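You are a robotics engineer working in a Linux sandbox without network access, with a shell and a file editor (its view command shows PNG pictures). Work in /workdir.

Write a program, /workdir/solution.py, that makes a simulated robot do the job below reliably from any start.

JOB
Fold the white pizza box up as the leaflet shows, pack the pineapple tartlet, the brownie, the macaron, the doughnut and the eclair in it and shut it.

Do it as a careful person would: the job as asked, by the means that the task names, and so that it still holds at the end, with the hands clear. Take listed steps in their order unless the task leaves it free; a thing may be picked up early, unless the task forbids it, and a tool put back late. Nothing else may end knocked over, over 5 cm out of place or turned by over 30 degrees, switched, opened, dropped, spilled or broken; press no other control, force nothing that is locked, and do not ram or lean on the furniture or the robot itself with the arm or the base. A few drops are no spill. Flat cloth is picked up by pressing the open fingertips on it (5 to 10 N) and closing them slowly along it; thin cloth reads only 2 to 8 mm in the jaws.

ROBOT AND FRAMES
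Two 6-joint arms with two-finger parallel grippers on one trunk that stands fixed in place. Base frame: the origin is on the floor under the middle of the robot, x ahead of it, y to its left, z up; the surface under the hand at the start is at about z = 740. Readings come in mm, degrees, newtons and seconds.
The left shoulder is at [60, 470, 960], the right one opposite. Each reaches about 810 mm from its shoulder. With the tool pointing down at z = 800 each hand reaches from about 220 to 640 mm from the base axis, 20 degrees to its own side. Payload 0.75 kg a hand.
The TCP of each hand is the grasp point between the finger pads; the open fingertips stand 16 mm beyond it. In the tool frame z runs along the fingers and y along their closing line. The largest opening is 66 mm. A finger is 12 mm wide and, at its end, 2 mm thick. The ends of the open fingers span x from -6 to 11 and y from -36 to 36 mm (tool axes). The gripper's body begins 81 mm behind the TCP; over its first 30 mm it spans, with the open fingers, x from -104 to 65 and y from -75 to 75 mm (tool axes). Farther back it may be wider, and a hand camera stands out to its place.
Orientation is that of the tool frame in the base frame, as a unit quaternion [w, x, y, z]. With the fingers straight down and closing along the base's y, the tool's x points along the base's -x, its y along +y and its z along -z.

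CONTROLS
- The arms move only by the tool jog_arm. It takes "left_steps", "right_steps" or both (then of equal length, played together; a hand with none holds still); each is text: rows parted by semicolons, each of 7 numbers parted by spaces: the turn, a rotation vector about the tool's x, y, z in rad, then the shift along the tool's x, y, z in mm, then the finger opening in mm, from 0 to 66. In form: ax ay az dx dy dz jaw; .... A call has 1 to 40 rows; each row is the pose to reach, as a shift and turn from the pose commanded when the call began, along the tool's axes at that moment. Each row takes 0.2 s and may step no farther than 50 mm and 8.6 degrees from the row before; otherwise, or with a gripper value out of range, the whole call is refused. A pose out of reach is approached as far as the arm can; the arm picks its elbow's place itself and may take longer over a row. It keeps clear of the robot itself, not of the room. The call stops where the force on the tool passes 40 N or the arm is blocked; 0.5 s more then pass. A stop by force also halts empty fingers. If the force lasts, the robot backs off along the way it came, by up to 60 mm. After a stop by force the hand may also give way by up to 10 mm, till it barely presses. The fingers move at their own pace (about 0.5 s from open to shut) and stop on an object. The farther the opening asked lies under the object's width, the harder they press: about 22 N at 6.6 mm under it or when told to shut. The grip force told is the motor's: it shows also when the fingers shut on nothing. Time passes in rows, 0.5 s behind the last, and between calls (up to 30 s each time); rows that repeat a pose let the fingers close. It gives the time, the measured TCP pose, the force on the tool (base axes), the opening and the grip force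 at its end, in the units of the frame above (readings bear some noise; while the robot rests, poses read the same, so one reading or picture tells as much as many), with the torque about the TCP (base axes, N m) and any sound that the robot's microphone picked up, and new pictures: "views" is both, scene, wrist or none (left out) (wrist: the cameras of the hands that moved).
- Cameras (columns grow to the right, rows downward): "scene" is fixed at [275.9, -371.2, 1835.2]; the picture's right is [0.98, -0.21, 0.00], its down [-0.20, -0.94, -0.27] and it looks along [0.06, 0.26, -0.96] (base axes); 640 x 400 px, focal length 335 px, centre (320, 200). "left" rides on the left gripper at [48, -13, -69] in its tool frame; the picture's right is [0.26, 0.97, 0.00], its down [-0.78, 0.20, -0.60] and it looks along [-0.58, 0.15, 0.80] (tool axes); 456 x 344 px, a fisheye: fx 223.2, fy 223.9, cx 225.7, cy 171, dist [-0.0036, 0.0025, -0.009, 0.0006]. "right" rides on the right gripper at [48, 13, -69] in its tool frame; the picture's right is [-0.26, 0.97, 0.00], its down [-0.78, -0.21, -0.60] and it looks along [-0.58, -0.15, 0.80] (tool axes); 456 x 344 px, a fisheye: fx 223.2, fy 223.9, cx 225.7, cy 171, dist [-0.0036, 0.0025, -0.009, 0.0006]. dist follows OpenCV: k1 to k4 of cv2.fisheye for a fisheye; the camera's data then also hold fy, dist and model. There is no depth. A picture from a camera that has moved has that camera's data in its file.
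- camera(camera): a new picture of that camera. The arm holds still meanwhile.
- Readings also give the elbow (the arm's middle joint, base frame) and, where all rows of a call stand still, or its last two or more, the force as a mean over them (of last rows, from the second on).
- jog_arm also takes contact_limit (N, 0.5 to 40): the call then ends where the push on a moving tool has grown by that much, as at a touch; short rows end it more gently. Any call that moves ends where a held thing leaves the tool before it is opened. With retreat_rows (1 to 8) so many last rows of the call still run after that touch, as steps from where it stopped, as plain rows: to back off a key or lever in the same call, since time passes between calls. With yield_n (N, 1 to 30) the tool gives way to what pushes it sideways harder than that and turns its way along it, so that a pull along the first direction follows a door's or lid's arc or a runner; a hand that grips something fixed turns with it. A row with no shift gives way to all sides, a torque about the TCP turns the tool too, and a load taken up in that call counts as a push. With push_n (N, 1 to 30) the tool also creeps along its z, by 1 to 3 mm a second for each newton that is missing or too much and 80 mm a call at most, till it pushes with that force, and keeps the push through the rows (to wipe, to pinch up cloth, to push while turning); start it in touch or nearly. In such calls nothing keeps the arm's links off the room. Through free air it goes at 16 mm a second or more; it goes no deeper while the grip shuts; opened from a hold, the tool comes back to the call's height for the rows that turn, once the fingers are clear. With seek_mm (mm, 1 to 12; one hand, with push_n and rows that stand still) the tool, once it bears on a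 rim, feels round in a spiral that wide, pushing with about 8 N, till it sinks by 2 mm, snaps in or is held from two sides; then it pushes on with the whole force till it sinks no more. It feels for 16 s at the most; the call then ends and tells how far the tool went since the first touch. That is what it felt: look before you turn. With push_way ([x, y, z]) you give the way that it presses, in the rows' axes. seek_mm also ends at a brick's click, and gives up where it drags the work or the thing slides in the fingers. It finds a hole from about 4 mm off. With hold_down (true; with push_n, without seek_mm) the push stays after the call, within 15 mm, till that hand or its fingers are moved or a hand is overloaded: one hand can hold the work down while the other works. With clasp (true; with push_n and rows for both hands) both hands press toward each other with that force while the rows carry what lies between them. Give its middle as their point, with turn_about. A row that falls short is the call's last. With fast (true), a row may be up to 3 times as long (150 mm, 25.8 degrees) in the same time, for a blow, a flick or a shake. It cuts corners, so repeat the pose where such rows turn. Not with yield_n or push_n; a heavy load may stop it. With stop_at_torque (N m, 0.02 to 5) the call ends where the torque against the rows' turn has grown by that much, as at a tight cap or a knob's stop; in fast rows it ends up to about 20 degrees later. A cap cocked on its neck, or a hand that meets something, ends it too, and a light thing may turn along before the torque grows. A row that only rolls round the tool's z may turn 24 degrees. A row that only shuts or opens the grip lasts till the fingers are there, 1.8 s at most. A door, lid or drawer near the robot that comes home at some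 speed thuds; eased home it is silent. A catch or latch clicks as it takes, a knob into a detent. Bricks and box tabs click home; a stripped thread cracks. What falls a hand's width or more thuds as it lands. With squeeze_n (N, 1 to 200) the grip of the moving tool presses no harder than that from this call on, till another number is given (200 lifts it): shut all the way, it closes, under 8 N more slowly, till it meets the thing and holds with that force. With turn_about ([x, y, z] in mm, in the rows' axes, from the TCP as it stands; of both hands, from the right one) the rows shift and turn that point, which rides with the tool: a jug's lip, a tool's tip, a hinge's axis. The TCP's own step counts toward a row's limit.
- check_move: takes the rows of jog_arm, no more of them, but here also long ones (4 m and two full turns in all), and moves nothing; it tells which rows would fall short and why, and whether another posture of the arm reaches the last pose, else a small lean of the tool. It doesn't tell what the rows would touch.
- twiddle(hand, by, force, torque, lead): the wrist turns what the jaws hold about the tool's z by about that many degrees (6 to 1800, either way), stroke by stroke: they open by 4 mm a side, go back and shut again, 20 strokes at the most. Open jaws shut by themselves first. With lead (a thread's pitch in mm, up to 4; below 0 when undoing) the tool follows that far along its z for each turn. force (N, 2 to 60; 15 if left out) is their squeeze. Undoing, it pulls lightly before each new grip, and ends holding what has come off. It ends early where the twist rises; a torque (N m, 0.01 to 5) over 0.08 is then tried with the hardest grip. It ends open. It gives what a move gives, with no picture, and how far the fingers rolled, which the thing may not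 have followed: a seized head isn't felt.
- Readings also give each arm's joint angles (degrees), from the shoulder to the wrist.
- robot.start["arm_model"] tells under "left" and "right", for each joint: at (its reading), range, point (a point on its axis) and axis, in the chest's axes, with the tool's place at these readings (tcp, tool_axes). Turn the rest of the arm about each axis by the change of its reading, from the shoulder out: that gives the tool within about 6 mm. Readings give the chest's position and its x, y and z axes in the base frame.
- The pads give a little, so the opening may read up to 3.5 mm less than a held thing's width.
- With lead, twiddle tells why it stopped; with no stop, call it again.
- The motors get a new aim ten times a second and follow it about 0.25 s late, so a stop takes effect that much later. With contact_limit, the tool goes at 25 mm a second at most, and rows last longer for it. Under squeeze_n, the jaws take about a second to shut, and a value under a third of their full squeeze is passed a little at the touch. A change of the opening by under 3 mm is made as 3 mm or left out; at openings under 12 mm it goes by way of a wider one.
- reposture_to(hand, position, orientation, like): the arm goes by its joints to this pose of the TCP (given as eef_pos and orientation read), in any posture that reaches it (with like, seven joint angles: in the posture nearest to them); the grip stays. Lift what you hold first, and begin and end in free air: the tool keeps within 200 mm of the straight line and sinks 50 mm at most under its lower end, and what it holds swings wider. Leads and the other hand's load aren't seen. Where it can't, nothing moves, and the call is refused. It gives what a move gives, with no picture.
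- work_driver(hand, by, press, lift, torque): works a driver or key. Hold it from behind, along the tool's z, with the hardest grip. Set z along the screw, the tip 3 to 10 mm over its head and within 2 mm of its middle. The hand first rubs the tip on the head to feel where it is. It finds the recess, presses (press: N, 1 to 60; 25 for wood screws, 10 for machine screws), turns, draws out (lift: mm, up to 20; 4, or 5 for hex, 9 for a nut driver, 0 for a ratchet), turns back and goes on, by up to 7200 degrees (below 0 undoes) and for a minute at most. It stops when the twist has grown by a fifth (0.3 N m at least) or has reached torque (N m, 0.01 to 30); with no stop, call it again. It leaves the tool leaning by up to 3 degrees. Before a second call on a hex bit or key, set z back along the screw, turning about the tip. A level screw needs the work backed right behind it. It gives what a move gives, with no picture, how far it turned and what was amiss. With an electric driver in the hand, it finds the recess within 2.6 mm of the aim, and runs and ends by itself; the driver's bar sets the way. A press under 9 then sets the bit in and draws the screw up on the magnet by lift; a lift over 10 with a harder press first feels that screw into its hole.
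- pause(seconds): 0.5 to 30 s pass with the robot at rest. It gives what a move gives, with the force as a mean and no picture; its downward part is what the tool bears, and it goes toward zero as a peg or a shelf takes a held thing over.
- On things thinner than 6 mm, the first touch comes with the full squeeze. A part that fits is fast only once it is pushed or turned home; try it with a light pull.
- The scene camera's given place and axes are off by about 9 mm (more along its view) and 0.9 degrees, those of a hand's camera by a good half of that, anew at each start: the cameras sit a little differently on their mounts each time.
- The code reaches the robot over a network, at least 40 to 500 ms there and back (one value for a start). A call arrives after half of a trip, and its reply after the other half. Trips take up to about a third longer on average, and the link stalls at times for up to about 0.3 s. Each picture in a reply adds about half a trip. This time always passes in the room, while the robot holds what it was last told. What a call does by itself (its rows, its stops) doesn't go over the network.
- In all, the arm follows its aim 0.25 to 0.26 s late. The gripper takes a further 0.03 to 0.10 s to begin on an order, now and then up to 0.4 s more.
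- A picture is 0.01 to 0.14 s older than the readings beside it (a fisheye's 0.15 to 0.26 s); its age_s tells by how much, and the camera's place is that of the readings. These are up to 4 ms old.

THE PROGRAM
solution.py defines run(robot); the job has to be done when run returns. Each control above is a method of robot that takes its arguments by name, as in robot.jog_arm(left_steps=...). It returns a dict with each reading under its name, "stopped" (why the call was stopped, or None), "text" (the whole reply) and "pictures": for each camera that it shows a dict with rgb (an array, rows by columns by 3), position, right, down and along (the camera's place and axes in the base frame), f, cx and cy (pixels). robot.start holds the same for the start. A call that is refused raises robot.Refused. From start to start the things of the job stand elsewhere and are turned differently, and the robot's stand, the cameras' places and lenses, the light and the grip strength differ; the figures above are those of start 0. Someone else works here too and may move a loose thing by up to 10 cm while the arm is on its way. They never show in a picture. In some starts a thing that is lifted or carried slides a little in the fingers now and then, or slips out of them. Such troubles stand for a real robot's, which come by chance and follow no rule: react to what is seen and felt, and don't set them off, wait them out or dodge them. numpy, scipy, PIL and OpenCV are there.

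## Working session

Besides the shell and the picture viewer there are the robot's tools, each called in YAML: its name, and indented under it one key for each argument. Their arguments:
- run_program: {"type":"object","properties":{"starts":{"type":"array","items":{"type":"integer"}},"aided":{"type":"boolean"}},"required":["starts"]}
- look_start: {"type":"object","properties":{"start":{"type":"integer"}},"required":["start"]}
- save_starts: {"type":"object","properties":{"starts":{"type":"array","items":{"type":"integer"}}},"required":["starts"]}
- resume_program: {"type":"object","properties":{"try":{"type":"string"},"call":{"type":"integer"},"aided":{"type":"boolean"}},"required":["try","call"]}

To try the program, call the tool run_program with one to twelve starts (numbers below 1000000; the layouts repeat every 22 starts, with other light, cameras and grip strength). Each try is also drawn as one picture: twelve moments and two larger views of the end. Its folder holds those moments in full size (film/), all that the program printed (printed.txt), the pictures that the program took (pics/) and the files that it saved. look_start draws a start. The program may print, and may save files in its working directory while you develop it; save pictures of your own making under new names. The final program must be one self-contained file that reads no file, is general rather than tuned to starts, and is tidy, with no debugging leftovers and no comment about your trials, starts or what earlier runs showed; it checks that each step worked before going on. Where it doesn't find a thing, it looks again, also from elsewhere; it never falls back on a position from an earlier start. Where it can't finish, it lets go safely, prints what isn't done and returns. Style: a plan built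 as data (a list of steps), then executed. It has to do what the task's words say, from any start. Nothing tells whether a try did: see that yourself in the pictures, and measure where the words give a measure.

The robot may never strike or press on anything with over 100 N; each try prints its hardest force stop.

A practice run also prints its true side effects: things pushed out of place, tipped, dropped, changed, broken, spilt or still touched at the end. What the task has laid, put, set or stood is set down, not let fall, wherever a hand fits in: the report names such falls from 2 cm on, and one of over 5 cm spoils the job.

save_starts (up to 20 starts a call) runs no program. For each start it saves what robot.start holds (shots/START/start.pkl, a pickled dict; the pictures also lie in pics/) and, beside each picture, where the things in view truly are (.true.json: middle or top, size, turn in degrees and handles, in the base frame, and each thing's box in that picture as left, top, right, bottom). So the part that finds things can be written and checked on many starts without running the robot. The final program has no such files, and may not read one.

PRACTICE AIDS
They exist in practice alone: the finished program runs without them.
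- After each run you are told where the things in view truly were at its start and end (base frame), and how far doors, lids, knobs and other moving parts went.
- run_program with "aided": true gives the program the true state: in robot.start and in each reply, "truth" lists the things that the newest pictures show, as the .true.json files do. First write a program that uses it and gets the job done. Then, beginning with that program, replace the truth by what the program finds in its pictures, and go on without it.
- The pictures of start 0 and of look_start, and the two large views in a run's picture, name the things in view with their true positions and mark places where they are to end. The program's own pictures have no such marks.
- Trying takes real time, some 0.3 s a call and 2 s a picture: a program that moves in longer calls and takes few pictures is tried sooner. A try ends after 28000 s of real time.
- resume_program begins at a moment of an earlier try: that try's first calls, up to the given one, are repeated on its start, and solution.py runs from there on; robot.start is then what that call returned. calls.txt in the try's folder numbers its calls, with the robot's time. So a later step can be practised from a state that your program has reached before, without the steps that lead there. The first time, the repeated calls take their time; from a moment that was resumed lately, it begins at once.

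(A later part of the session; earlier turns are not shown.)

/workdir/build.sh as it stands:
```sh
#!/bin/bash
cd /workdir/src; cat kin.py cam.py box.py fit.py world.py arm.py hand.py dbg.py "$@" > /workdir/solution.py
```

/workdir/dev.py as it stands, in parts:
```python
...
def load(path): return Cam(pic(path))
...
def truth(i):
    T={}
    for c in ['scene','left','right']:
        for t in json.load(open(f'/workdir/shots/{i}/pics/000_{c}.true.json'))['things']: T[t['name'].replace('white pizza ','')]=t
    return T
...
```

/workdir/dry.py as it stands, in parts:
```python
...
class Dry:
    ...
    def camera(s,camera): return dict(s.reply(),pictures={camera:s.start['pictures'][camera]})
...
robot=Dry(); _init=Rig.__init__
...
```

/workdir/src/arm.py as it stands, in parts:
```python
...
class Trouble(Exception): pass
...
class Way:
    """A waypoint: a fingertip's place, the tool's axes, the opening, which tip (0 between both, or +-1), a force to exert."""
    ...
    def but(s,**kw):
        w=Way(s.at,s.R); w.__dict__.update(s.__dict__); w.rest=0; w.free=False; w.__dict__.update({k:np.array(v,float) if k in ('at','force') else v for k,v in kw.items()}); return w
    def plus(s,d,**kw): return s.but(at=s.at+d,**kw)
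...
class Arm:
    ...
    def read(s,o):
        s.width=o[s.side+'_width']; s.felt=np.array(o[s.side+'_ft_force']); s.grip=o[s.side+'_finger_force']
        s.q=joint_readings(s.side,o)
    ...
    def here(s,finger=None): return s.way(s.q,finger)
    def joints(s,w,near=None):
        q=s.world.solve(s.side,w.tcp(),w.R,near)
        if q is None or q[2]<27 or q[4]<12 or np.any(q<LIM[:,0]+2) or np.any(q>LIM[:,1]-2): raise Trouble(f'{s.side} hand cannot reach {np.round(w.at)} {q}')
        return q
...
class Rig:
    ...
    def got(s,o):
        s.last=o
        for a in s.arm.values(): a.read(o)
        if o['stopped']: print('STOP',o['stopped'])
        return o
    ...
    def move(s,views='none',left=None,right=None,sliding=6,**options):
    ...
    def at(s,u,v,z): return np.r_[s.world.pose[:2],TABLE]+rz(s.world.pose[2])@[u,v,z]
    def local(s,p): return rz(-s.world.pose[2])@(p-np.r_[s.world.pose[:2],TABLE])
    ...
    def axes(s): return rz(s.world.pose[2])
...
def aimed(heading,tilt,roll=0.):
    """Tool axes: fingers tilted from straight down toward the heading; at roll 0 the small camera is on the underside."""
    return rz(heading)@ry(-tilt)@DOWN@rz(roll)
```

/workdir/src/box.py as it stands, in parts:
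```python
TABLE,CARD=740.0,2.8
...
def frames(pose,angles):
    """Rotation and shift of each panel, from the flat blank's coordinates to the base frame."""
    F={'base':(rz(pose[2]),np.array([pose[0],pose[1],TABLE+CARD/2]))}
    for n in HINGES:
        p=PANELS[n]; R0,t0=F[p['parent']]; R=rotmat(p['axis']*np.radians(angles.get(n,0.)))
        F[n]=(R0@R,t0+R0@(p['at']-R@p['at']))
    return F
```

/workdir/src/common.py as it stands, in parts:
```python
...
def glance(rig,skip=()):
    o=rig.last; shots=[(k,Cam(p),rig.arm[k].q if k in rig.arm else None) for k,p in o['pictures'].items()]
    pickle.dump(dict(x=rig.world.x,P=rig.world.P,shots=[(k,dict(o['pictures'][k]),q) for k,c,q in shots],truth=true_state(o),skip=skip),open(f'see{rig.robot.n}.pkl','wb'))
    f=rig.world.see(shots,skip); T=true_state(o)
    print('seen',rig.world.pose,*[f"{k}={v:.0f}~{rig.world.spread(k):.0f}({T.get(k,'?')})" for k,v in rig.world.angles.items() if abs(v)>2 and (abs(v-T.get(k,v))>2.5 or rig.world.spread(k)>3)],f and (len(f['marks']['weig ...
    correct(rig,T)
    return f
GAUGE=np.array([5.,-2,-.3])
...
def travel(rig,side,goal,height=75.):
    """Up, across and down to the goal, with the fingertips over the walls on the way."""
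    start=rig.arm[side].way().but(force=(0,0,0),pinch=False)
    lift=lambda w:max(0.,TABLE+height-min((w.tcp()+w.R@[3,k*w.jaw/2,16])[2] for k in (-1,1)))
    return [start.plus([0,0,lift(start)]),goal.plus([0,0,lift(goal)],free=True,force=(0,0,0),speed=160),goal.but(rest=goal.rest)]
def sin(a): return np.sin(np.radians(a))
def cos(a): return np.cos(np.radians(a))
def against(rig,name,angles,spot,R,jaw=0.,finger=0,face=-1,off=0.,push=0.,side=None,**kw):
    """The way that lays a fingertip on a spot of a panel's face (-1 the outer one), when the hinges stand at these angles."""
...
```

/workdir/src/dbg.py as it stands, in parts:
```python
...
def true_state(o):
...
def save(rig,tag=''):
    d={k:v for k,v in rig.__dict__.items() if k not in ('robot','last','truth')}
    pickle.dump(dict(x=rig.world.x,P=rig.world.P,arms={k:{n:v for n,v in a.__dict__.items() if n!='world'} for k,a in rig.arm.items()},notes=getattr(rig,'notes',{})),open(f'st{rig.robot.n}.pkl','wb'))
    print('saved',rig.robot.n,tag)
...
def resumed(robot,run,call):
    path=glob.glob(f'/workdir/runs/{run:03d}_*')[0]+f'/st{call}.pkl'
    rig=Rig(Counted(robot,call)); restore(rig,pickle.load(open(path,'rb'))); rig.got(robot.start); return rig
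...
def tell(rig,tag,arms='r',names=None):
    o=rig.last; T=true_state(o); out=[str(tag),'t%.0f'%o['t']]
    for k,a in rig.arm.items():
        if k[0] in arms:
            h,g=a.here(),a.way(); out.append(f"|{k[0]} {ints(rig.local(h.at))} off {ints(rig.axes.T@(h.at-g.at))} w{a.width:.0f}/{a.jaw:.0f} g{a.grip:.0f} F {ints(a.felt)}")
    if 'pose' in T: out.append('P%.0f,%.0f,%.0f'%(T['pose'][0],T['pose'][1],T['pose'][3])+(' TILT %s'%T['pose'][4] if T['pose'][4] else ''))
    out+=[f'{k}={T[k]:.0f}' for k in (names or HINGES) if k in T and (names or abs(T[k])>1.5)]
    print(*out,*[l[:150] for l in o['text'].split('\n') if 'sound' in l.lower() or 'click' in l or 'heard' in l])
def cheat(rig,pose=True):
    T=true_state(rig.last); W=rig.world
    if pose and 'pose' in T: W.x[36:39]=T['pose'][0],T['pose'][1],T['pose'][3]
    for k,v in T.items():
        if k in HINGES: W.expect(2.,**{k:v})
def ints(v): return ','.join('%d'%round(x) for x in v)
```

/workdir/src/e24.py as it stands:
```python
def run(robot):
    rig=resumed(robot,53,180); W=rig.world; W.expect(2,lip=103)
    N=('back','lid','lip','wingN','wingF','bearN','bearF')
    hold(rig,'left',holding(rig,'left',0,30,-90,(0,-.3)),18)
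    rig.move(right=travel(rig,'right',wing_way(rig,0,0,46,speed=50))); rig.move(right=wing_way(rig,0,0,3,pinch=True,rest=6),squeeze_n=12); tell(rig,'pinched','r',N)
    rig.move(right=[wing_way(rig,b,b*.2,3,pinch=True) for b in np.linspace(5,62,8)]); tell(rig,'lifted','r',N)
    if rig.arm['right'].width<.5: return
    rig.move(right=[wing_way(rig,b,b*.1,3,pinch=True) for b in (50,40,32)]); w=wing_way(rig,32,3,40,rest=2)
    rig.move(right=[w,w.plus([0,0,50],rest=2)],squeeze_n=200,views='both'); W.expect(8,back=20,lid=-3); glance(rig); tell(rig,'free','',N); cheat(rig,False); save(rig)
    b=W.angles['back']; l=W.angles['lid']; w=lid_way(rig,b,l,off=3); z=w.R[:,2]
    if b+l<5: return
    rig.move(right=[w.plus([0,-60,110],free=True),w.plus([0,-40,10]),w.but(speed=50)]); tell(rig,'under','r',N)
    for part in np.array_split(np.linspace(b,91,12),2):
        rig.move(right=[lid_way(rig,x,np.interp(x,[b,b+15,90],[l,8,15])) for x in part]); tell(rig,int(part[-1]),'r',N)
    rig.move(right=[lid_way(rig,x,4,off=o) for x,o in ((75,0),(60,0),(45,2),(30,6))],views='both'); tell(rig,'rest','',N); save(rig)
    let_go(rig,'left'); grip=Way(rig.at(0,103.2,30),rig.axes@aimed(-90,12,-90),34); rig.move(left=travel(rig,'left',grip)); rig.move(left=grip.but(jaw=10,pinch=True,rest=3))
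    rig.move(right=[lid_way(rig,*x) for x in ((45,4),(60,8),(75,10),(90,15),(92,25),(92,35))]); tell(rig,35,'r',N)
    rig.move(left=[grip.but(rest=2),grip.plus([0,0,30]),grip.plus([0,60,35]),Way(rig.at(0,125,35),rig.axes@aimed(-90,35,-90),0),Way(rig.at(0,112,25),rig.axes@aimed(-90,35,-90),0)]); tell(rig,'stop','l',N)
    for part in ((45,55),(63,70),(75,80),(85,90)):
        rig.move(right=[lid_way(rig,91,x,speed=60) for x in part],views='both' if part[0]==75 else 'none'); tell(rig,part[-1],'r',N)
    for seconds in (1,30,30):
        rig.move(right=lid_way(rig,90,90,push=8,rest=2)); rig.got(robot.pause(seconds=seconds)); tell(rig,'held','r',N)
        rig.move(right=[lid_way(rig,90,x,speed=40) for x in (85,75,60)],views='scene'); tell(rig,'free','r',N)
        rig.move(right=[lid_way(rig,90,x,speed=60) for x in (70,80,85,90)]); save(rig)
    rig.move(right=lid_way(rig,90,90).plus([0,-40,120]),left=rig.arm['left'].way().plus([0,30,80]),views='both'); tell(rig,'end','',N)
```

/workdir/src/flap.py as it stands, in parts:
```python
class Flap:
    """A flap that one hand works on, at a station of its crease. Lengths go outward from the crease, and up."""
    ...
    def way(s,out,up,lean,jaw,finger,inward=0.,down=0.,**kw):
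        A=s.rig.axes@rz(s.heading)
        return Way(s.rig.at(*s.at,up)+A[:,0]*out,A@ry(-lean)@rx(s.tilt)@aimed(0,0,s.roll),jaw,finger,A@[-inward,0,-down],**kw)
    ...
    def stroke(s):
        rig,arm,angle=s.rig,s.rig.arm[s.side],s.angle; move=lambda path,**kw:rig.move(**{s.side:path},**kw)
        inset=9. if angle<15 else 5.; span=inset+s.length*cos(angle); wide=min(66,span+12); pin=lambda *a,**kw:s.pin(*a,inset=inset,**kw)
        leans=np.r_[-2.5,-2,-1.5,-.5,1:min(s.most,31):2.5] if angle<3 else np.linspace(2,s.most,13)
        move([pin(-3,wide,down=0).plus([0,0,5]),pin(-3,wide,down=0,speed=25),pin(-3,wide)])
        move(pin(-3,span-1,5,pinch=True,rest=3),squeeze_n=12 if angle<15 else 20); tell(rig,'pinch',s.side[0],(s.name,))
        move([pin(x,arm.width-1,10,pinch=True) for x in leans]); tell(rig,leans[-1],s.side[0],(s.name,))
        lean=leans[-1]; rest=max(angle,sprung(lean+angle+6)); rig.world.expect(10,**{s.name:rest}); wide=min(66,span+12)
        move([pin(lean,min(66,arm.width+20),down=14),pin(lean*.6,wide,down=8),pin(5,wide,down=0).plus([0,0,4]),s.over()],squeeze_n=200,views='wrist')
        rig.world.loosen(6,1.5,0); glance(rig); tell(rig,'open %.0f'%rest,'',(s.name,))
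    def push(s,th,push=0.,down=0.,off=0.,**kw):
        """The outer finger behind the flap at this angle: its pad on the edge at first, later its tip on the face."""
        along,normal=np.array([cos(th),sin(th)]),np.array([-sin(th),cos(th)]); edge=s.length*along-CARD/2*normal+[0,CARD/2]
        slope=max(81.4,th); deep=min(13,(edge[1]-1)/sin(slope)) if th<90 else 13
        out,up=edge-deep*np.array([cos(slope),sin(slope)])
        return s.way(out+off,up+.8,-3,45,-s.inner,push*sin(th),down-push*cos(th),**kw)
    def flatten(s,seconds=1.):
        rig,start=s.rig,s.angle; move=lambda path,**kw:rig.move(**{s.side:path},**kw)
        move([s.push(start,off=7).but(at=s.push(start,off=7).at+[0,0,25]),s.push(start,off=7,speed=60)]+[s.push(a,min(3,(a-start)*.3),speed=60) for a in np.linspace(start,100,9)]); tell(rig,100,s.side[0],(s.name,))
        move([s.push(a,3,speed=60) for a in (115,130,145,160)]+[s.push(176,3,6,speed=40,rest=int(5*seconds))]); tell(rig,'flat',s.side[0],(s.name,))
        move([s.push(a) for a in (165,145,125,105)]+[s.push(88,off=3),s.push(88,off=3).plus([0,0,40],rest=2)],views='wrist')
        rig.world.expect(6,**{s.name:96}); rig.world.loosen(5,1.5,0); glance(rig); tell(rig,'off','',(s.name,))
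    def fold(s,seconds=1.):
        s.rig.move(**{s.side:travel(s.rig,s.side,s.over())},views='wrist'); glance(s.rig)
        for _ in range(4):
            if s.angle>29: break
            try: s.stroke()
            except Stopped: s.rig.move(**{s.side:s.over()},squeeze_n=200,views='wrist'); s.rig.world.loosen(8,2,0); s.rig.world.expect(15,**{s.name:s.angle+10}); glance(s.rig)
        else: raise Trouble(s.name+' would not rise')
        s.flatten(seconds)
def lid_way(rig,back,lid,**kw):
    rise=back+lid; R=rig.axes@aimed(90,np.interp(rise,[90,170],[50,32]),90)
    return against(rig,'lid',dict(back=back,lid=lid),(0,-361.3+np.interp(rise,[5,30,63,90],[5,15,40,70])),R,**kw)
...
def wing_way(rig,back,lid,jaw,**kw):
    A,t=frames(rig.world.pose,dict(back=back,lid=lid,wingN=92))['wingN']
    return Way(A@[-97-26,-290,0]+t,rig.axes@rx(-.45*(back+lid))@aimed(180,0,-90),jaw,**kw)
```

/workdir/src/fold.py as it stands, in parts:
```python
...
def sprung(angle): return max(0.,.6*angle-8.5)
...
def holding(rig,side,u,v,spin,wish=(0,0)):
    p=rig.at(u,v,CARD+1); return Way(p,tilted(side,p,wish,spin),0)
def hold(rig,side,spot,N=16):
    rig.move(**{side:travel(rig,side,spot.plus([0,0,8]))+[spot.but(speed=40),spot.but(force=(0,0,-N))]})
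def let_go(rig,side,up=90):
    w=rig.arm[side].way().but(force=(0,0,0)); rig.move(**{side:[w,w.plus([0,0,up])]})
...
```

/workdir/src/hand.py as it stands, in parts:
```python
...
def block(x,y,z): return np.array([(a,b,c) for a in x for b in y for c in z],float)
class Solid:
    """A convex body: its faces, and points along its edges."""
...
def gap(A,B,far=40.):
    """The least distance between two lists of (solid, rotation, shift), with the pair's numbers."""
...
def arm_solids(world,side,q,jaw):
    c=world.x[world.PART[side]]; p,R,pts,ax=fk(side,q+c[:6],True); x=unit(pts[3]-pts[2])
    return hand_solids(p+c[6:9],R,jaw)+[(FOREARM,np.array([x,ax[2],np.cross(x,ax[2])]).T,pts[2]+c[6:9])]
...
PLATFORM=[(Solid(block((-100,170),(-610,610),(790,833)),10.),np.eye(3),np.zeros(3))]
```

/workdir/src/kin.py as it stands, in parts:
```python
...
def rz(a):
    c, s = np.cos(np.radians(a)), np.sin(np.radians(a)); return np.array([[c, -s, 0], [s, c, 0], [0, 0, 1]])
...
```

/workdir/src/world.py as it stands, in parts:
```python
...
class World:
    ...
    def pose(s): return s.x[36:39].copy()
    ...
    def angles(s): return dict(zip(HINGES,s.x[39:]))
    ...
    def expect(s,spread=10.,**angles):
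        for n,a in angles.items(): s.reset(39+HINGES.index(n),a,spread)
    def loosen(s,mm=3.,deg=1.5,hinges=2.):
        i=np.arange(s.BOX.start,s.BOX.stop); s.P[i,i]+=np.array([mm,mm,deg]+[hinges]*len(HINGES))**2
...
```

resume_program:
  try: "053_start10"
  call: 180
  aided: true

```text
start 10: the program ran to its end; ended at 674 s after 32 calls; force stops 0; side effects: sweets box lid is still touched; picture: runs/055_start10/film.png
truly, at the start (base frame, mm): white pizza box middle [426.0, -47.0, 741.0], turned 176.0 degrees; pineapple tartlet middle [353.0, 271.0, 756.0], turned -76.0 degrees; white pizza box inside top [426.0, -49.0, 743.0], turned 176.0 degrees; brownie middle [329.0, 370.0, 755.0], turned -64.0 degrees; macaron middle [433.0, 284.0, 756.0], turned -76.0 degrees; doughnut middle [508.0, 310.0, 754.0], turned -76.0 degrees; eclair middle [449.0, 397.0, 755.0], turned -68.0 degrees; white pizza box right side middle [299.0, -37.0, 741.0], turned to 0.0 degrees (shut 90.0, open 0.0); white pizza box right front ear middle [310.0, 95.0, 741.0], turned to -0.0 degrees (shut 90.0, open 0.0); white pizza box front wall middle [436.0, 85.0, 741.0], turned to -0.0 degrees (shut 90.0, open 0.0); white pizza box wall top middle [439.0, 113.0, 741.0], turned to -0.0 degrees (shut 90.0, open 0.0); white pizza box right back ear middle [289.0, -169.0, 741.0], turned to 0.0 degrees (shut 90.0, open 0.0); white pizza box inner wall middle [441.0, 142.0, 741.0], turned to 0.0 degrees (shut 90.0, open 0.0); baking tray middle [417.0, 338.0, 746.0], turned -76.0 degrees; white pizza box back wall middle [416.0, -179.0, 741.0], turned to -0.0 degrees (shut 90.0, open 0.0); white pizza box left side middle [553.0, -57.0, 741.0], turned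 to 0.0 degrees (shut 90.0, open 0.0)
truly, at the end (base frame, mm): white pizza box middle [454.0, 142.0, 741.0], turned -173.0 degrees; pineapple tartlet middle [349.0, 288.0, 756.0], turned -80.0 degrees; white pizza box inside top [454.0, 140.0, 743.0], turned -173.0 degrees; brownie middle [332.0, 388.0, 755.0], turned -68.0 degrees; macaron middle [430.0, 296.0, 756.0], turned -80.0 degrees; doughnut middle [506.0, 317.0, 754.0], turned -81.0 degrees; eclair middle [453.0, 408.0, 755.0], turned -72.0 degrees; white pizza box right lid wing middle [372.0, 20.0, 892.0], turned to 90.9 degrees (shut 90.0, open 0.0); white pizza box lid middle [471.0, 12.0, 889.0], turned to 26.4 degrees (shut 90.0, open 0.0); white pizza box lid flap middle [468.0, 31.0, 985.0], turned to 103.1 degrees (shut 90.0, open 0.0); white pizza box wall top middle [441.0, 245.0, 793.0], turned to 87.4 degrees (shut 90.0, open 0.0); white pizza box right side middle [354.0, 129.0, 767.0], turned to 91.3 degrees (shut 90.0, open 0.0); white pizza box inner wall middle [442.0, 241.0, 768.0], turned to 91.8 degrees (shut 90.0, open 0.0); white pizza box front wall middle [441.0, 248.0, 767.0], turned to 89.5 degrees (shut 90.0, open 0.0); white pizza box left lid wing middle [563.0, 44.0, 892.0], turned to 93.8 degrees (shut 90.0, open 0.0); white pizza box left side middle [554.0, 155.0, 767.0], turned to 91.3 degrees (shut 90.0, open 0.0)
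truly, parts that move: white pizza box right side turns from 90 (shut) to 0 (open) degrees: 0 at the start, 0 to 91.3 on the way, 91.3 at the end; white pizza box right front ear turns from 90 (shut) to 0 (open) degrees: -0 at the start, -0 to -0 on the way, -0 at the end; white pizza box front wall turns from 90 (shut) to 0 (open) degrees: -0 at the start, -0 to 90.2 on the way, 89.5 at the end; white pizza box wall top turns from 90 (shut) to 0 (open) degrees: -0 at the start, -0 to 87.7 on the way, 87.4 at the end; white pizza box right back ear turns from 90 (shut) to 0 (open) degrees: 0 at the start, 0 to 92.7 on the way, 92.1 at the end; white pizza box inner wall turns from 90 (shut) to 0 (open) degrees: 0 at the start, 0 to 91.8 on the way, 91.8 at the end; white pizza box back wall turns from 90 (shut) to 0 (open) degrees: -0 at the start, -0 to 90.6 on the way, 90.6 at the end; white pizza box left side turns from 90 (shut) to 0 (open) degrees: 0 at the start, 0 to 91.4 on the way, 91.3 at the end
pinched t541 |r -97,-290,26 off -1,0,-2 w2/3 g14 F -4,-2,5 P412,19,-3 lid=-0 lip=103 wingN=91 bearN=92 bearF=91
lifted t545 |r -98,-144,181 off -2,-3,0 w2/3 g13 F -12,-18,-1 P412,19,-3 back=61 lid=10 lip=103 wingN=92 bearF=91
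seen [417.8  11.5  -3.3] lid=-2~3(?) wingN=96~1(91.0) (193, 0.68) [412.0, 19.0, 741.0, -3.0, 0]
free t550 P412,19,-3 back=11 lip=103 wingN=91 bearN=92 bearF=91
saved 186 
under t557 |r 0,-354,23 off 0,0,0 w0/0 g26 F 5,-1,3 P412,19,-3 lid=1 lip=103 wingF=94 bearN=92 bearF=91
47 t561 |r 0,-240,176 off 0,-3,-1 w0/0 g26 F 0,-2,-7 P412,19,-3 lid=10 lip=103 wingN=91 wingF=94 bearF=91
91 t564 |r 0,-74,179 off 0,-3,-2 w0/0 g26 F -10,-10,1 P412,19,-3 back=89 lid=14 lip=103 wingN=91 wingF=94
rest t567 P412,19,-3 lid=3 lip=103 wingN=91 wingF=94 bearF=91
saved 190 
35 t580 |r 0,-29,160 off 0,-3,0 w0/0 g26 F -10,-11,1 P412,12,-3 TILT 12 back=90 lid=34 lip=103 wingN=91 wingF=94 bearF=91
stop t584 |l -2,113,26 off -2,1,1 w0/0 g23 F -8,6,6 P418,97,-5 back=76 lid=21 lip=103 wingN=91 wingF=94 bearN=91
55 t585 |r -1,2,128 off -1,-2,0 w0/0 g25 F -11,-12,1 P434,112,4 back=84 lid=21 lip=103 wingN=91 wingF=94 bearN=91
70 t587 |r 2,17,101 off 2,-2,3 w0/0 g26 F -12,-13,3 P441,121,8 back=90 lid=26 wingN=91 wingF=94 bearN=91 bearF=91
80 t588 |r 2,25,85 off 2,-1,10 w0/0 g26 F -11,-15,7 P441,122,8 back=90 lid=42 lip=103 wingN=91 wingF=94 bearN=91 bearF=91
90 t589 |r 7,33,85 off 7,5,32 w0/0 g26 F 0,-6,20 P449,128,6 back=91 lid=44 lip=103 wingN=91 wingF=106 bearN=91 bearF=91
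held t592 |r 7,33,84 off 7,6,29 w0/0 g26 F 3,0,25 P449,128,5 back=90 lid=44 lip=103 wingN=91 wingF=106 bearN=91 bearF=91
free t595 |r 2,7,121 off 2,-1,1 w0/0 g26 F 12,13,-4 P448,129,5 back=76 lid=29 lip=103 wingN=91 wingF=94 bearN=91
saved 202 
held t630 |r 6,31,77 off 6,4,22 w0/0 g26 F 0,-4,23 P451,135,6 back=90 lid=42 wingN=91 wingF=94 bearN=92 bearF=92
free t632 |r 0,7,122 off 0,-1,1 w0/0 g26 F 14,13,-3 P451,135,6 back=75 lid=27 lip=103 wingN=91 wingF=94 bearN=92
saved 205 
held t667 |r 5,29,72 off 5,2,17 w0/0 g26 F -3,-6,21 P453,138,6 back=91 lid=42 lip=103 wingN=91 wingF=94 bearN=93
free t670 |r 0,7,121 off 0,-1,0 w0/0 g26 F 14,13,-4 P452,137,6 back=74 lid=27 lip=103 wingN=91 wingF=94 bearN=92
saved 208 
end t674 P454,142,7 lid=26 lip=103 wingN=91 wingF=94
```

```bash
cd /workdir && cat >> src/flap.py <<'EOF'
def shut_way(rig,back,lid,**kw):
    rise=back+lid; R=rig.axes@aimed(90,np.interp(rise,[90,170],[50,32]),90)
    return against(rig,'lid',dict(back=back,lid=lid),(0,-361.3+np.interp(rise,[45,180],[14,85])),R,**kw)
EOF
python - <<'EOF'
s=open('src/e24.py').read()
a=s.index("    let_go(rig,'left'); grip")
new='''    print(true_state(rig.last)); let_go(rig,'left'); top=Way(rig.at(0,103,54),rig.axes@aimed(-90,22,-90),0); hold(rig,'left',top,15); tell(rig,'top','l',N+('top',))
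    rig.move(right=[shut_way(rig,22,0,off=8)]+[shut_way(rig,*x) for x in ((35,0),(45,4),(60,8),(75,10),(90,15),(92,25),(92,40))]); tell(rig,40,'r',N)
    rig.move(left=[top,top.plus([0,25,15]),Way(rig.at(0,150,70),rig.axes@aimed(-90,35,-90),0)]); tell(rig,'away','l',N)
    for part in ((45,55),(63,70),(75,80),(85,90)):
        rig.move(right=[shut_way(rig,91,x,speed=60) for x in part],views='both' if part[0]==75 else 'none'); tell(rig,part[-1],'r',N)
    for seconds in (1,30):
        rig.move(right=shut_way(rig,90,90,push=8,rest=2)); rig.got(robot.pause(seconds=seconds)); tell(rig,'held','r',N)
        rig.move(right=[shut_way(rig,90,x,speed=40) for x in (85,75,60)],views='scene'); tell(rig,'free','r',N)
        rig.move(right=[shut_way(rig,90,x,speed=60) for x in (70,80,85,90)]); save(rig)
    rig.move(right=shut_way(rig,90,90).plus([0,-40,160]),left=rig.arm['left'].way().plus([0,30,80]),views='both'); tell(rig,'end','',N)
'''
s=s[:a]+new
open('src/e24.py','w').write(s)
EOF
./build.sh common.py fold.py front.py flap.py e24.py && python dry.py 6 | cut -c1-200
```

```text
0 hold 638 | left body 4 camera/top 35/36
{}
10 let_go 640 | left body 4 camera/top 8/13
time 80 calls 25 pics 6
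```

resume_program:
  try: "053_start10"
  call: 180
  aided: true

```text
start 10: the program ran to its end; ended at 637 s after 27 calls; force stops 0; side effects: none; picture: runs/056_start10/film.png
truly, at the start (base frame, mm): white pizza box middle [426.0, -47.0, 741.0], turned 176.0 degrees; pineapple tartlet middle [353.0, 271.0, 756.0], turned -76.0 degrees; white pizza box inside top [426.0, -49.0, 743.0], turned 176.0 degrees; brownie middle [329.0, 370.0, 755.0], turned -64.0 degrees; macaron middle [433.0, 284.0, 756.0], turned -76.0 degrees; doughnut middle [508.0, 310.0, 754.0], turned -76.0 degrees; eclair middle [449.0, 397.0, 755.0], turned -68.0 degrees; white pizza box right side middle [299.0, -37.0, 741.0], turned to 0.0 degrees (shut 90.0, open 0.0); white pizza box right front ear middle [310.0, 95.0, 741.0], turned to -0.0 degrees (shut 90.0, open 0.0); white pizza box front wall middle [436.0, 85.0, 741.0], turned to -0.0 degrees (shut 90.0, open 0.0); white pizza box wall top middle [439.0, 113.0, 741.0], turned to -0.0 degrees (shut 90.0, open 0.0); white pizza box right back ear middle [289.0, -169.0, 741.0], turned to 0.0 degrees (shut 90.0, open 0.0); white pizza box inner wall middle [441.0, 142.0, 741.0], turned to 0.0 degrees (shut 90.0, open 0.0); baking tray middle [417.0, 338.0, 746.0], turned -76.0 degrees; white pizza box back wall middle [416.0, -179.0, 741.0], turned to -0.0 degrees (shut 90.0, open 0.0); white pizza box left side middle [553.0, -57.0, 741.0], turned to 0.0 degrees (shut 90.0, open 0.0)
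truly, at the end (base frame, mm): white pizza box middle [407.0, 13.0, 741.0], turned 177.0 degrees; pineapple tartlet middle [353.0, 271.0, 756.0], turned -76.0 degrees; white pizza box inside top [407.0, 11.0, 743.0], turned 177.0 degrees; brownie middle [329.0, 370.0, 755.0], turned -64.0 degrees; macaron middle [433.0, 284.0, 756.0], turned -76.0 degrees; doughnut middle [508.0, 310.0, 754.0], turned -76.0 degrees; eclair middle [449.0, 397.0, 755.0], turned -68.0 degrees; white pizza box lid flap middle [411.0, 82.0, 874.0], turned to 102.9 degrees (shut 90.0, open 0.0); white pizza box lid middle [406.0, -11.0, 843.0], turned to 66.2 degrees (shut 90.0, open 0.0); white pizza box wall top middle [412.0, 116.0, 792.0], turned to 91.1 degrees (shut 90.0, open 0.0); white pizza box front wall middle [413.0, 119.0, 767.0], turned to 89.5 degrees (shut 90.0, open 0.0); white pizza box left lid wing middle [503.0, -3.0, 827.0], turned to 93.0 degrees (shut 90.0, open 0.0); white pizza box right lid wing middle [310.0, 6.0, 827.0], turned to 90.9 degrees (shut 90.0, open 0.0); baking tray middle [417.0, 338.0, 746.0], turned -76.0 degrees; white pizza box back wall middle [402.0, -97.0, 767.0], turned to 83.8 degrees (shut 90.0, open 0.0); white pizza box left side middle [508.0, 8.0, 767.0], turned to 91.3 degrees (shut 90.0, open 0.0)
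truly, parts that move: white pizza box right side turns from 90 (shut) to 0 (open) degrees: 0 at the start, 0 to 91.3 on the way, 91.3 at the end; white pizza box right front ear turns from 90 (shut) to 0 (open) degrees: -0 at the start, -0 to -0 on the way, -0 at the end; white pizza box front wall turns from 90 (shut) to 0 (open) degrees: -0 at the start, -0 to 89.9 on the way, 89.5 at the end; white pizza box wall top turns from 90 (shut) to 0 (open) degrees: -0 at the start, -0 to 91.2 on the way, 91.1 at the end; white pizza box right back ear turns from 90 (shut) to 0 (open) degrees: 0 at the start, 0 to 91.7 on the way, 91.7 at the end; white pizza box inner wall turns from 90 (shut) to 0 (open) degrees: 0 at the start, 0 to 0 on the way, 0 at the end; white pizza box back wall turns from 90 (shut) to 0 (open) degrees: -0 at the start, -0 to 90.5 on the way, 83.8 at the end; white pizza box left side turns from 90 (shut) to 0 (open) degrees: 0 at the start, 0 to 91.4 on the way, 91.3 at the end
pinched t541 |r -97,-290,26 off -1,0,-2 w2/3 g14 F -4,-2,5 P412,19,-3 lid=-0 lip=103 wingN=91 bearN=92 bearF=91
lifted t545 |r -98,-144,181 off -2,-3,0 w2/3 g13 F -12,-18,-1 P412,19,-3 back=61 lid=10 lip=103 wingN=92 bearF=91
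seen [417.8  11.5  -3.3] lid=-2~3(?) wingN=96~1(91.0) (193, 0.68) [412.0, 19.0, 741.0, -3.0, 0]
free t550 P412,19,-3 back=11 lip=103 wingN=91 bearN=92 bearF=91
saved 186 
under t557 |r 0,-354,23 off 0,0,0 w0/0 g26 F 5,-1,3 P412,19,-3 lid=1 lip=103 wingF=94 bearN=92 bearF=91
47 t561 |r 0,-240,176 off 0,-3,-1 w0/0 g26 F 0,-2,-7 P412,19,-3 lid=10 lip=103 wingN=91 wingF=94 bearF=91
91 t564 |r 0,-74,180 off 0,-2,-2 w0/0 g26 F -10,-10,1 P412,19,-3 back=90 lid=14 lip=103 wingN=91 wingF=94
rest t567 P412,19,-3 lid=3 lip=103 wingN=91 wingF=94 bearF=91
saved 190 
{'pose': [412.0, 19.0, 741.0, -3.0, 0], 'lip': 103.4, 'front': 89.5, 'top': 82.8, 'sideF': 91.3, 'lid': 2.8, 'sideN': 91.3, 'wingF': 93.9, 'wingN': 91.0, 'bearF': 91.2}
top t576 |l -2,105,52 off -2,2,-2 w0/0 g25 F 1,-1,18 P411,21,-3 lid=3 lip=103 wingN=91 wingF=94 bearF=91 top=88
40 t581 |r 1,-13,162 off 1,-3,2 w0/0 g26 F -9,-10,2 P411,21,-3 back=90 lid=38 lip=103 wingN=91 wingF=94
away t584 |l 2,151,74 off 2,1,4 w0/0 g26 F 8,-6,-5 P412,23,-3 back=90 lid=38 lip=103 wingN=91 wingF=94 bearF=91
55 t586 |r 1,5,132 off 1,-2,2 w0/0 g26 F -10,-11,4 P412,23,-3 back=90 lid=52 lip=103 wingN=91 wingF=94
70 t587 |r 0,13,99 off 0,-2,3 w0/0 g26 F -11,-11,4 P411,23,-3 back=90 lid=68 lip=103 wingN=91 wingF=94
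80 t588 |r -1,13,76 off -1,-3,2 w0/0 g26 F -9,-10,5 P411,21,-3 back=90 lid=78 lip=103 wingN=91 wingF=94
90 t589 |r -1,12,57 off -1,-1,4 w0/0 g26 F 3,4,5 P411,20,-3 back=90 lid=88 lip=103 wingN=91 wingF=94
held t592 |r -1,8,50 off -1,-4,-5 w0/0 g26 F 2,2,10 P410,17,-3 back=90 lid=92 lip=103 wingN=91 wingF=94
free t596 |r -1,7,121 off -1,-2,0 w0/0 g26 F 13,13,-4 P411,21,-3 back=84 lid=66 lip=103 wingN=91 wingF=94
saved 201 
held t630 |r 0,10,50 off 0,-2,-5 w0/0 g25 F -1,-1,10 P411,17,-3 back=88 lid=94 lip=103 wingN=91 wingF=93
free t633 |r -1,8,122 off -1,-1,1 w0/0 g26 F 13,13,-4 P411,19,-3 back=84 lid=67 lip=103 wingN=91 wingF=93
saved 204 
end t637 P407,13,-3 back=84 lid=66 lip=103 wingN=91 wingF=93
```

```bash
cd /workdir; python - <<'EOF'
from dev import *
T=truth(10)
for k,t in T.items():
    if not k.startswith('box '): print(t)
import itertools
for i in range(22):
    T=truth(i); P={k:t for k,t in T.items() if k in ('pineapple tartlet','brownie','macaron','doughnut','eclair')}
    tr=T.get('baking tray')
    if tr is None: print(i,'no tray',list(P)); continue
    R=rz(tr['yaw'])[:2,:2]
    print(i,tr['centre'][:2],round(tr['yaw']),*[f"{k[:4]} {np.round(R.T@(np.array(t['centre'][:2])-tr['centre'][:2])).astype(int)} {round((t['yaw']-tr['yaw']+180)%360-180)} r{np.hypot(t['centre'][0]-60,t['centre'][1]-470):.0f}" for k,t in P.items()])
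EOF
```

```text
{'name': 'white pizza box', 'centre': [426.0, -47.0, 741.0], 'size': [203.0, 213.0, 3.0], 'yaw': 176.0, 'tilt': 0, 'foot_top_z': [740.0, 743.0], 'box': [117, 88, 274, 211]}
{'name': 'pineapple tartlet', 'centre': [353.0, 271.0, 756.0], 'size': [49.0, 49.0, 25.0], 'yaw': -76.0, 'tilt': 0, 'foot_top_z': [744.0, 769.0], 'box': [388, 72, 424, 115]}
{'name': 'brownie', 'centre': [329.0, 370.0, 755.0], 'size': [40.0, 40.0, 22.0], 'yaw': -64.0, 'tilt': 0, 'foot_top_z': [744.0, 766.0], 'box': [427, 54, 462, 105]}
{'name': 'macaron', 'centre': [433.0, 284.0, 756.0], 'size': [42.0, 42.0, 24.0], 'yaw': -76.0, 'tilt': 0, 'foot_top_z': [744.0, 768.0], 'box': [392, 125, 415, 144]}
{'name': 'doughnut', 'centre': [508.0, 310.0, 754.0], 'size': [56.0, 56.0, 21.0], 'yaw': -76.0, 'tilt': 0, 'foot_top_z': [744.0, 765.0]}
{'name': 'eclair', 'centre': [449.0, 397.0, 755.0], 'size': [28.0, 80.0, 22.0], 'yaw': -68.0, 'tilt': 0, 'foot_top_z': [744.0, 766.0], 'box': [431, 120, 449, 152]}
{'name': 'baking tray', 'centre': [417.0, 338.0, 746.0], 'size': [200.0, 250.0, 12.0], 'yaw': -76.0, 'tilt': 0, 'foot_top_z': [740.0, 752.0], 'box': [352, 2, 474, 155]}
0 [406.0, 286.0] 167 pine [ 50 -78] 0 r330 brow [-52 -79] 12 r431 maca [56  4] 0 r340 doug [47 83] 0 r380 ecla [-51  45] 8 r454
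1 [432.0, 352.0] 58 pine [ 50 -78] 0 r479 brow [-51 -78] 12 r458 maca [56  3] 0 r405 doug [48 82] 0 r330 ecla [-51  45] 8 r336
2 [448.0, 323.0] 68 pine [ 50 -78] 0 r496 brow [-52 -77] 12 r494 maca [56  3] 0 r417 doug [49 82] 0 r338 ecla [-50  46] 8 r371
3 no tray ['pineapple tartlet', 'brownie', 'macaron', 'doughnut', 'eclair']
4 [413.0, 320.0] 17 pine [ 49 -78] 0 r472 brow [-52 -78] 12 r405 maca [55  3] 0 r426 doug [47 82] 0 r378 ecla [-51  45] 8 r316
5 [345.0, 307.0] -90 pine [ 50 -78] 0 r297 brow [-52 -78] 12 r235 maca [56  3] 0 r362 doug [48 82] 0 r423 ecla [-50  45] 8 r349
6 [407.0, 319.0] -105 pine [ 49 -78] 0 r314 brow [-53 -77] 12 r297 maca [56  3] 0 r393 doug [49 81] 0 r467 ecla [-50  46] 8 r420
7 [424.0, 312.0] -161 pine [ 50 -78] 0 r308 brow [-52 -77] 12 r394 maca [56  3] 0 r360 doug [49 83] 0 r427 ecla [-50  46] 8 r464
8 [401.0, 308.0] -138 pine [ 50 -77] 0 r287 brow [-52 -78] 12 r334 maca [56  4] 0 r363 doug [47 82] 0 r442 ecla [-51  45] 8 r440
9 [411.0, 311.0] 89 pine [ 50 -78] 0 r444 brow [-52 -79] 12 r479 maca [56  3] 0 r364 doug [47 82] 0 r292 ecla [-51  44] 8 r371
10 [417.0, 338.0] -76 pine [ 50 -78] 0 r354 brow [-52 -78] 12 r287 maca [56  2] 0 r417 doug [49 82] 0 r476 ecla [-50  45] 8 r396
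11 no tray ['pineapple tartlet', 'brownie', 'macaron', 'doughnut', 'eclair']
12 [393.0, 333.0] -166 pine [ 50 -78] 0 r276 brow [-52 -78] 12 r368 maca [56  2] 0 r318 doug [48 82] 0 r382 ecla [-50  45] 8 r427
13 [443.0, 324.0] 165 pine [ 49 -78] 0 r361 brow [-53 -77] 12 r462 maca [56  3] 0 r354 doug [48 82] 0 r380 ecla [-50  46] 8 r466
14 [388.0, 312.0] -4 pine [ 50 -78] 0 r442 brow [-53 -78] 12 r356 maca [56  4] 0 r415 doug [47 83] 0 r389 ecla [-50  46] 8 r301
15 [417.0, 304.0] 14 pine [ 51 -78] 0 r483 brow [-51 -78] 12 r413 maca [57  3] 0 r437 doug [47 82] 0 r390 ecla [-51  45] 8 r326
16 [453.0, 297.0] 90 pine [ 50 -79] 0 r488 brow [-52 -78] 12 r522 maca [56  2] 0 r408 doug [49 81] 0 r336 ecla [-50  45] 8 r413
17 [457.0, 339.0] -40 pine [ 51 -78] 0 r446 brow [-52 -79] 12 r345 maca [56  3] 0 r472 doug [48 82] 0 r497 ecla [-50  44] 8 r392
18 [463.0, 282.0] -103 pine [ 50 -78] 0 r384 brow [-52 -79] 12 r359 maca [56  3] 0 r462 doug [48 82] 0 r536 ecla [-50  45] 8 r482
19 [418.0, 280.0] 84 pine [ 50 -78] 0 r465 brow [-52 -79] 12 r498 maca [56  3] 0 r385 doug [47 81] 0 r313 ecla [-51  44] 8 r389
20 [461.0, 319.0] -103 pine [ 51 -78] 0 r363 brow [-52 -79] 12 r346 maca [56  3] 0 r442 doug [48 82] 0 r517 ecla [-50  44] 8 r469
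21 [415.0, 312.0] 57 pine [ 50 -79] 0 r475 brow [-52 -78] 12 r462 maca [56  3] 0 r398 doug [48 82] 0 r321 ecla [-50  45] 8 r339
```

```bash
cd /workdir && cat > src/pack.py <<'EOF'
class Sweet:
    """A pastry: its size, its spot in the box, the turn after which it looks the same (0: round), and where it stands."""
    def __init__(s,name,length,width,height,spot,step):
        s.name,s.length,s.width,s.height,s.spot,s.step=name,length,width,height,spot,step; s.foot=None; s.yaw=0.
    def solid(s):
        ring=[(cos(a)*s.length/2,sin(a)*s.width/2) for a in range(0,360,30)] if not s.step else [(a*s.length/2,b*s.width/2) for a in (-1,1) for b in (-1,1)]
        return Solid(np.array([(*p,z) for p in ring for z in (0,s.height)])),rz(s.yaw),s.foot
def sweets():
    return [Sweet('pineapple tartlet',49,49,25,(-40,-57),0),Sweet('brownie',40,40,22,(-40,4),90),Sweet('macaron',42,42,24,(-40,60),0),
            Sweet('doughnut',56,56,21,(40,-49),0),Sweet('eclair',80,28,22,(42,40),180)]
CARRY_TILT,GRIP_HEIGHT=12.,8.
LEAFLET=[(Solid(block((595,900),(-100,500),(740,1010)),20.),np.eye(3),np.zeros(3))]
def grasp(rig,sweet,others):
    """The way to take a pastry that keeps the hand farthest from everything else."""
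    arm=rig.arm['left']; around=[o.solid() for o in others if o.foot is not None]; best=None
    for heading in (sweet.yaw+np.arange(0,360,sweet.step or 15)):
        w=Way(sweet.foot+[0,0,GRIP_HEIGHT],aimed(heading,CARRY_TILT),min(66,sweet.width+18))
        try: q=[arm.joints(w.plus([0,0,z])) for z in (0,65)][0]
        except Trouble: continue
        hand=arm_solids(rig.world,'left',q,w.jaw); turn=abs((heading-rig.world.pose[2]+90+180)%360-180)
        merit=gap(hand[:2],around,12)[0]+gap(hand,LEAFLET+PLATFORM,25)[0]/2-turn/30-max(0,abs(q[5])-140)/3-max(0,q[4]-110)/2
        if best is None or merit>best[0]: best=merit,w
    if best is None: raise Trouble(f'the {sweet.name} is out of reach')
    return best[1]
def pack(rig,sweet,others):
    arm=rig.arm['left']; take=grasp(rig,sweet,others)
    rig.move(left=travel(rig,'left',take.plus([0,0,70],rest=2)),views='wrist'); tell(rig,sweet.name,'l',())
    rig.move(left=take.plus([0,0,28],rest=2),views='wrist'); miss=(arm.here().at-arm.way().at)*[1,1,0]
    rig.move(left=take.plus(-miss*.7,speed=40,rest=1)); tell(rig,'down','l',())
    rig.move(left=arm.way().but(jaw=sweet.width,pinch=True,rest=6),squeeze_n=4); tell(rig,'shut','l',()); height=arm.here().at[2]-sweet.foot[2]
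    put=Way(rig.at(*sweet.spot,CARD+height),rig.axes@aimed(-90,CARRY_TILT),sweet.width,pinch=True,speed=50)
    high=lambda w,**kw:w.plus([0,0,TABLE+64+height-w.at[2]],**kw)
    rig.move(left=[high(arm.way(),speed=80),high(put,speed=150,rest=1)],views='wrist',sliding=0); tell(rig,'over','l',())
    rig.move(left=put.plus([0,0,-1.5],rest=1),sliding=0); tell(rig,'put','l',())
    free=arm.way().but(jaw=min(66,sweet.width+9),pinch=False,rest=2)
    rig.move(left=[free,free.plus([0,0,70],rest=2)],views='wrist',squeeze_n=200)
    sweet.foot,sweet.yaw=rig.at(*sweet.spot,CARD),rig.world.pose[2]+90
    print(*[(t['name'][:5],ints(rig.local(np.array(t['centre']))),t['tilt']) for t in rig.last.get('truth',[]) if t['name']==sweet.name])
def true_sweets(start):
    import json
    S=sweets(); T={t['name']:t for c in ('scene','left','right') for t in json.load(open(f'/workdir/shots/{start}/pics/000_{c}.true.json'))['things']}
    for s in S: s.foot=np.r_[T[s.name]['centre'][:2],744.]+[*GAUGE[:2],0]; s.yaw=T[s.name]['yaw']+90
    return S
EOF
python - <<'EOF'
s=open('src/flap.py').read()
s=s.replace("def flatten(s,seconds=1.):","def flatten(s,top):").replace("def fold(s,seconds=1.):","def fold(s,top=176):").replace("s.flatten(seconds)","s.flatten(top)")
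s=s.replace("move([s.push(a,3,speed=60) for a in (115,130,145,160)]+[s.push(176,3,6,speed=40,rest=int(5*seconds))])","move([s.push(a,3,speed=60) for a in np.arange(115,top-5,15)]+[s.push(top,3,6*(top>170),speed=40,rest=5)])")
s=s.replace("move([s.push(a) for a in (165,145,125,105)]+[s.push(88,off=3),s.push(88,off=3).plus([0,0,40],rest=2)],views='wrist')","rest=sprung(top-3); move([s.push(a) for a in np.linspace(top,rest,5)[1:]]+[s.push(rest-8,off=3),s.push(rest-8,off=3).plus([0,0,40],rest=2)],views='wrist')")
s=s.replace("{s.name:96}","{s.name:rest}").replace("wingN=92","wingN=99")
s+='''def corner_way(rig,lid,lip,back=88,**kw):
    """Both fingertips astride the lid's front edge, one on the lid and one on the lip."""
    F=frames(rig.world.pose,dict(back=back,lid=lid,lip=lip)); place=lambda n,v:F[n][0]@[0,v,-CARD/2]+F[n][1]
    a,b=rig.local(place('lid',-361.3+24)),rig.local(place('lip',-361.3-22))
    tilt=np.degrees(np.arctan2(a[2]-b[2],b[1]-a[1]))
    return Way(rig.at(*(a+b)/2),rig.axes@aimed(-90,tilt,-90),np.linalg.norm(a-b),**kw)
'''
open('src/flap.py','w').write(s)
EOF
cat > src/e25.py <<'EOF'
def run(robot):
    rig=resumed(robot,53,167); W=rig.world
    N=('back','lid','lip','wingN','wingF','bearN','bearF')
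    Flap(rig,'lip','right',(0,-361.3),-90,43.7,-90).fold(138); save(rig)
    hold(rig,'left',holding(rig,'left',0,20,-90,(0,-.3)),18)
    rig.move(right=travel(rig,'right',wing_way(rig,0,0,46,speed=50))); rig.move(right=wing_way(rig,0,0,3,pinch=True,rest=6),squeeze_n=12); tell(rig,'pinched','r',N)
    rig.move(right=[wing_way(rig,b,b*.2,3,pinch=True) for b in np.linspace(5,66,8)]); tell(rig,'lifted','r',N)
    if rig.arm['right'].width<.5: return
    rig.move(right=[wing_way(rig,b,b*.1,3,pinch=True) for b in (50,35,20)]); w=wing_way(rig,20,0,40,rest=2)
    rig.move(right=[w,w.plus([0,0,50],rest=2)],squeeze_n=200,views='wrist'); W.expect(6,back=14,lid=-2); glance(rig); tell(rig,'free','',N); cheat(rig,False)
    b=W.angles['back']; l=W.angles['lid']; w=lid_way(rig,b,l,off=3)
    rig.move(right=[w.plus([0,-75,110],free=True),w.plus([0,-55,10]),w.but(speed=50)]); tell(rig,'under','r',N)
    rig.move(right=[lid_way(rig,x,np.interp(x,[b,b+15,90],[l,8,15])) for x in np.linspace(b,91,12)]); tell(rig,91,'r',N)
    rig.move(right=[lid_way(rig,x,4,off=o) for x,o in ((75,0),(60,0),(45,2),(25,6))],views='wrist'); tell(rig,'rest','',N); W.expect(5,back=33,lid=2)
    let_go(rig,'left'); save(rig); S=true_sweets(10)
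    for s in S: pack(rig,s,[o for o in S if o is not s])
    W.loosen(4,2,0); glance(rig); save(rig)
    top=Way(rig.at(0,103,54),rig.axes@aimed(-90,22,-90),0); hold(rig,'left',top,15); tell(rig,'top','l',N+('top',))
    rig.move(right=[shut_way(rig,22,0,off=8)]+[shut_way(rig,*x) for x in ((35,0),(45,4),(60,8),(75,10),(90,15),(92,25),(92,35))]); tell(rig,35,'r',N)
    rig.move(left=[top,top.plus([0,25,15]),Way(rig.at(0,170,110),rig.axes@aimed(-90,20,-90),40)])
    rig.move(right=[shut_way(rig,91,x,speed=60) for x in (45,55,63,70)]); tell(rig,70,'r',N)
    stop=Way(rig.at(0,-109.5,40),rig.axes@aimed(90,48,90),0)
    rig.move(right=[shut_way(rig,88,55,off=3),shut_way(rig,80,45,off=15),stop.plus(rig.axes@[0,-40,50]),stop.plus(rig.axes@[0,-20,0]),stop.but(speed=30,rest=2)],views='wrist'); tell(rig,'stop','r',N)
    W.expect(6,back=84,lid=54); W.loosen(5,1,0); glance(rig); save(rig)
    w=corner_way(rig,42,62); rig.move(left=[w.plus([0,50,40],free=True),w.plus([0,0,15]),w]+[corner_way(rig,*x,speed=60) for x in ((52,64),(60,68))]); tell(rig,'astride','l',N)
    for part in (((64,80),(68,95)),((72,110),(74,118)),((78,120),(83,118))):
        rig.move(left=[corner_way(rig,*x,speed=40) for x in part]); tell(rig,part[-1],'lr',N)
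    w=rig.arm['left'].way(); rig.move(left=[w.plus(rig.axes@[0,22,2],speed=40),w.plus(rig.axes@[0,45,40],rest=2)],views='wrist'); tell(rig,'in','l',N)
    press=Way(rig.at(0,70,53.8),rig.axes@aimed(-90,15,-90),0)
    rig.move(left=[press.plus([0,0,55]),press.but(speed=50),press.but(force=(0,0,-5),rest=3)]); tell(rig,'pressed','l',N)
    rig.move(left=[press,press.plus([0,40,120],rest=2)],right=[stop.plus(rig.axes@[0,-30,0]),stop.plus(rig.axes@[0,-60,120])],views='both'); tell(rig,'end','',N)
    rig.got(robot.pause(seconds=20)); rig.got(robot.camera(camera='scene')); tell(rig,'later','',N)
EOF
./build.sh common.py fold.py front.py flap.py pack.py e25.py && python dry.py 8 | cut -c1-200
```

```text
12 hold 638 | left body 3 camera/top 35/36
19 run 819 | hands-15 4 mount/finger- 22/23
21 let_go 640 | left body 3 camera/top 8/13





61 run 829 | right body -21 mount/wingF 16/20
67 run 836 | left body -15 rail/lip 17/18
68 run 837 | left body -15 rail/lip 2/11
time 223 calls 69 pics 29
```

```bash
cd /workdir && python - <<'EOF'
s=open('src/e25.py').read()
s=s.replace("holding(rig,'left',0,20,-90,(0,-.3))","Way(rig.at(0,35,CARD+1),rig.axes@aimed(-90,15,-90),0)")
s=s.replace("    stop=Way(","    W.expect(6,back=84,lid=54)\n    stop=Way(")
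s=s.replace("    press=Way(","    W.expect(4,back=89,lid=85,lip=90)\n    press=Way(")
open('src/e25.py','w').write(s)
EOF
./build.sh common.py fold.py front.py flap.py pack.py e25.py && python dry.py 8 f | cut -c1-200 | tail -22
```

```text
15 run 813 | right wingN 0 finger+ 0/15
18 run 818 | right lid 2 finger+ 33/34 | right lip 1 finger+ 33/34
19 run 819 | right lid 0 finger+ 0/23 | right lip -1 finger- 2/23
21 let_go 640 | left base 0 finger+ 0/13



48 pack 797 | left base 3 finger- 7/8
49 pack 799 | left base 3 finger- 2/8


57 hold 638 | left front 1 finger+ 25/26 | left top -1 finger+ 18/26 | left inner 1 finger+ 18/26
58 run 825 | right lid -1 finger+ 4/22 | right lip -7 finger+ 6/22
59 run 826 | left front 1 finger+ 6/13 | left top -1 finger+ 0/13 | left inner 1 finger+ 0/13
61 run 830 | right lid -1 finger+ 0/20 | right back -1 finger+ 19/20
62 run 832 | left lid -2 finger- 17/18 | left lip -2 finger- 17/18
63 run 834 | left lid -8 finger- 0/4 | left lip -8 finger- 0/4
64 run 834 | left lip -3 finger- 2/3
65 run 834 | left lip 3 finger- 0/5
67 run 838 | left lid -1 finger+ 17/18 | left lip 3 finger+ 12/18
68 run 839 | left lid -1 finger+ 2/11 | left lip 3 finger+ 0/11
time 222 calls 69 pics 29
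```

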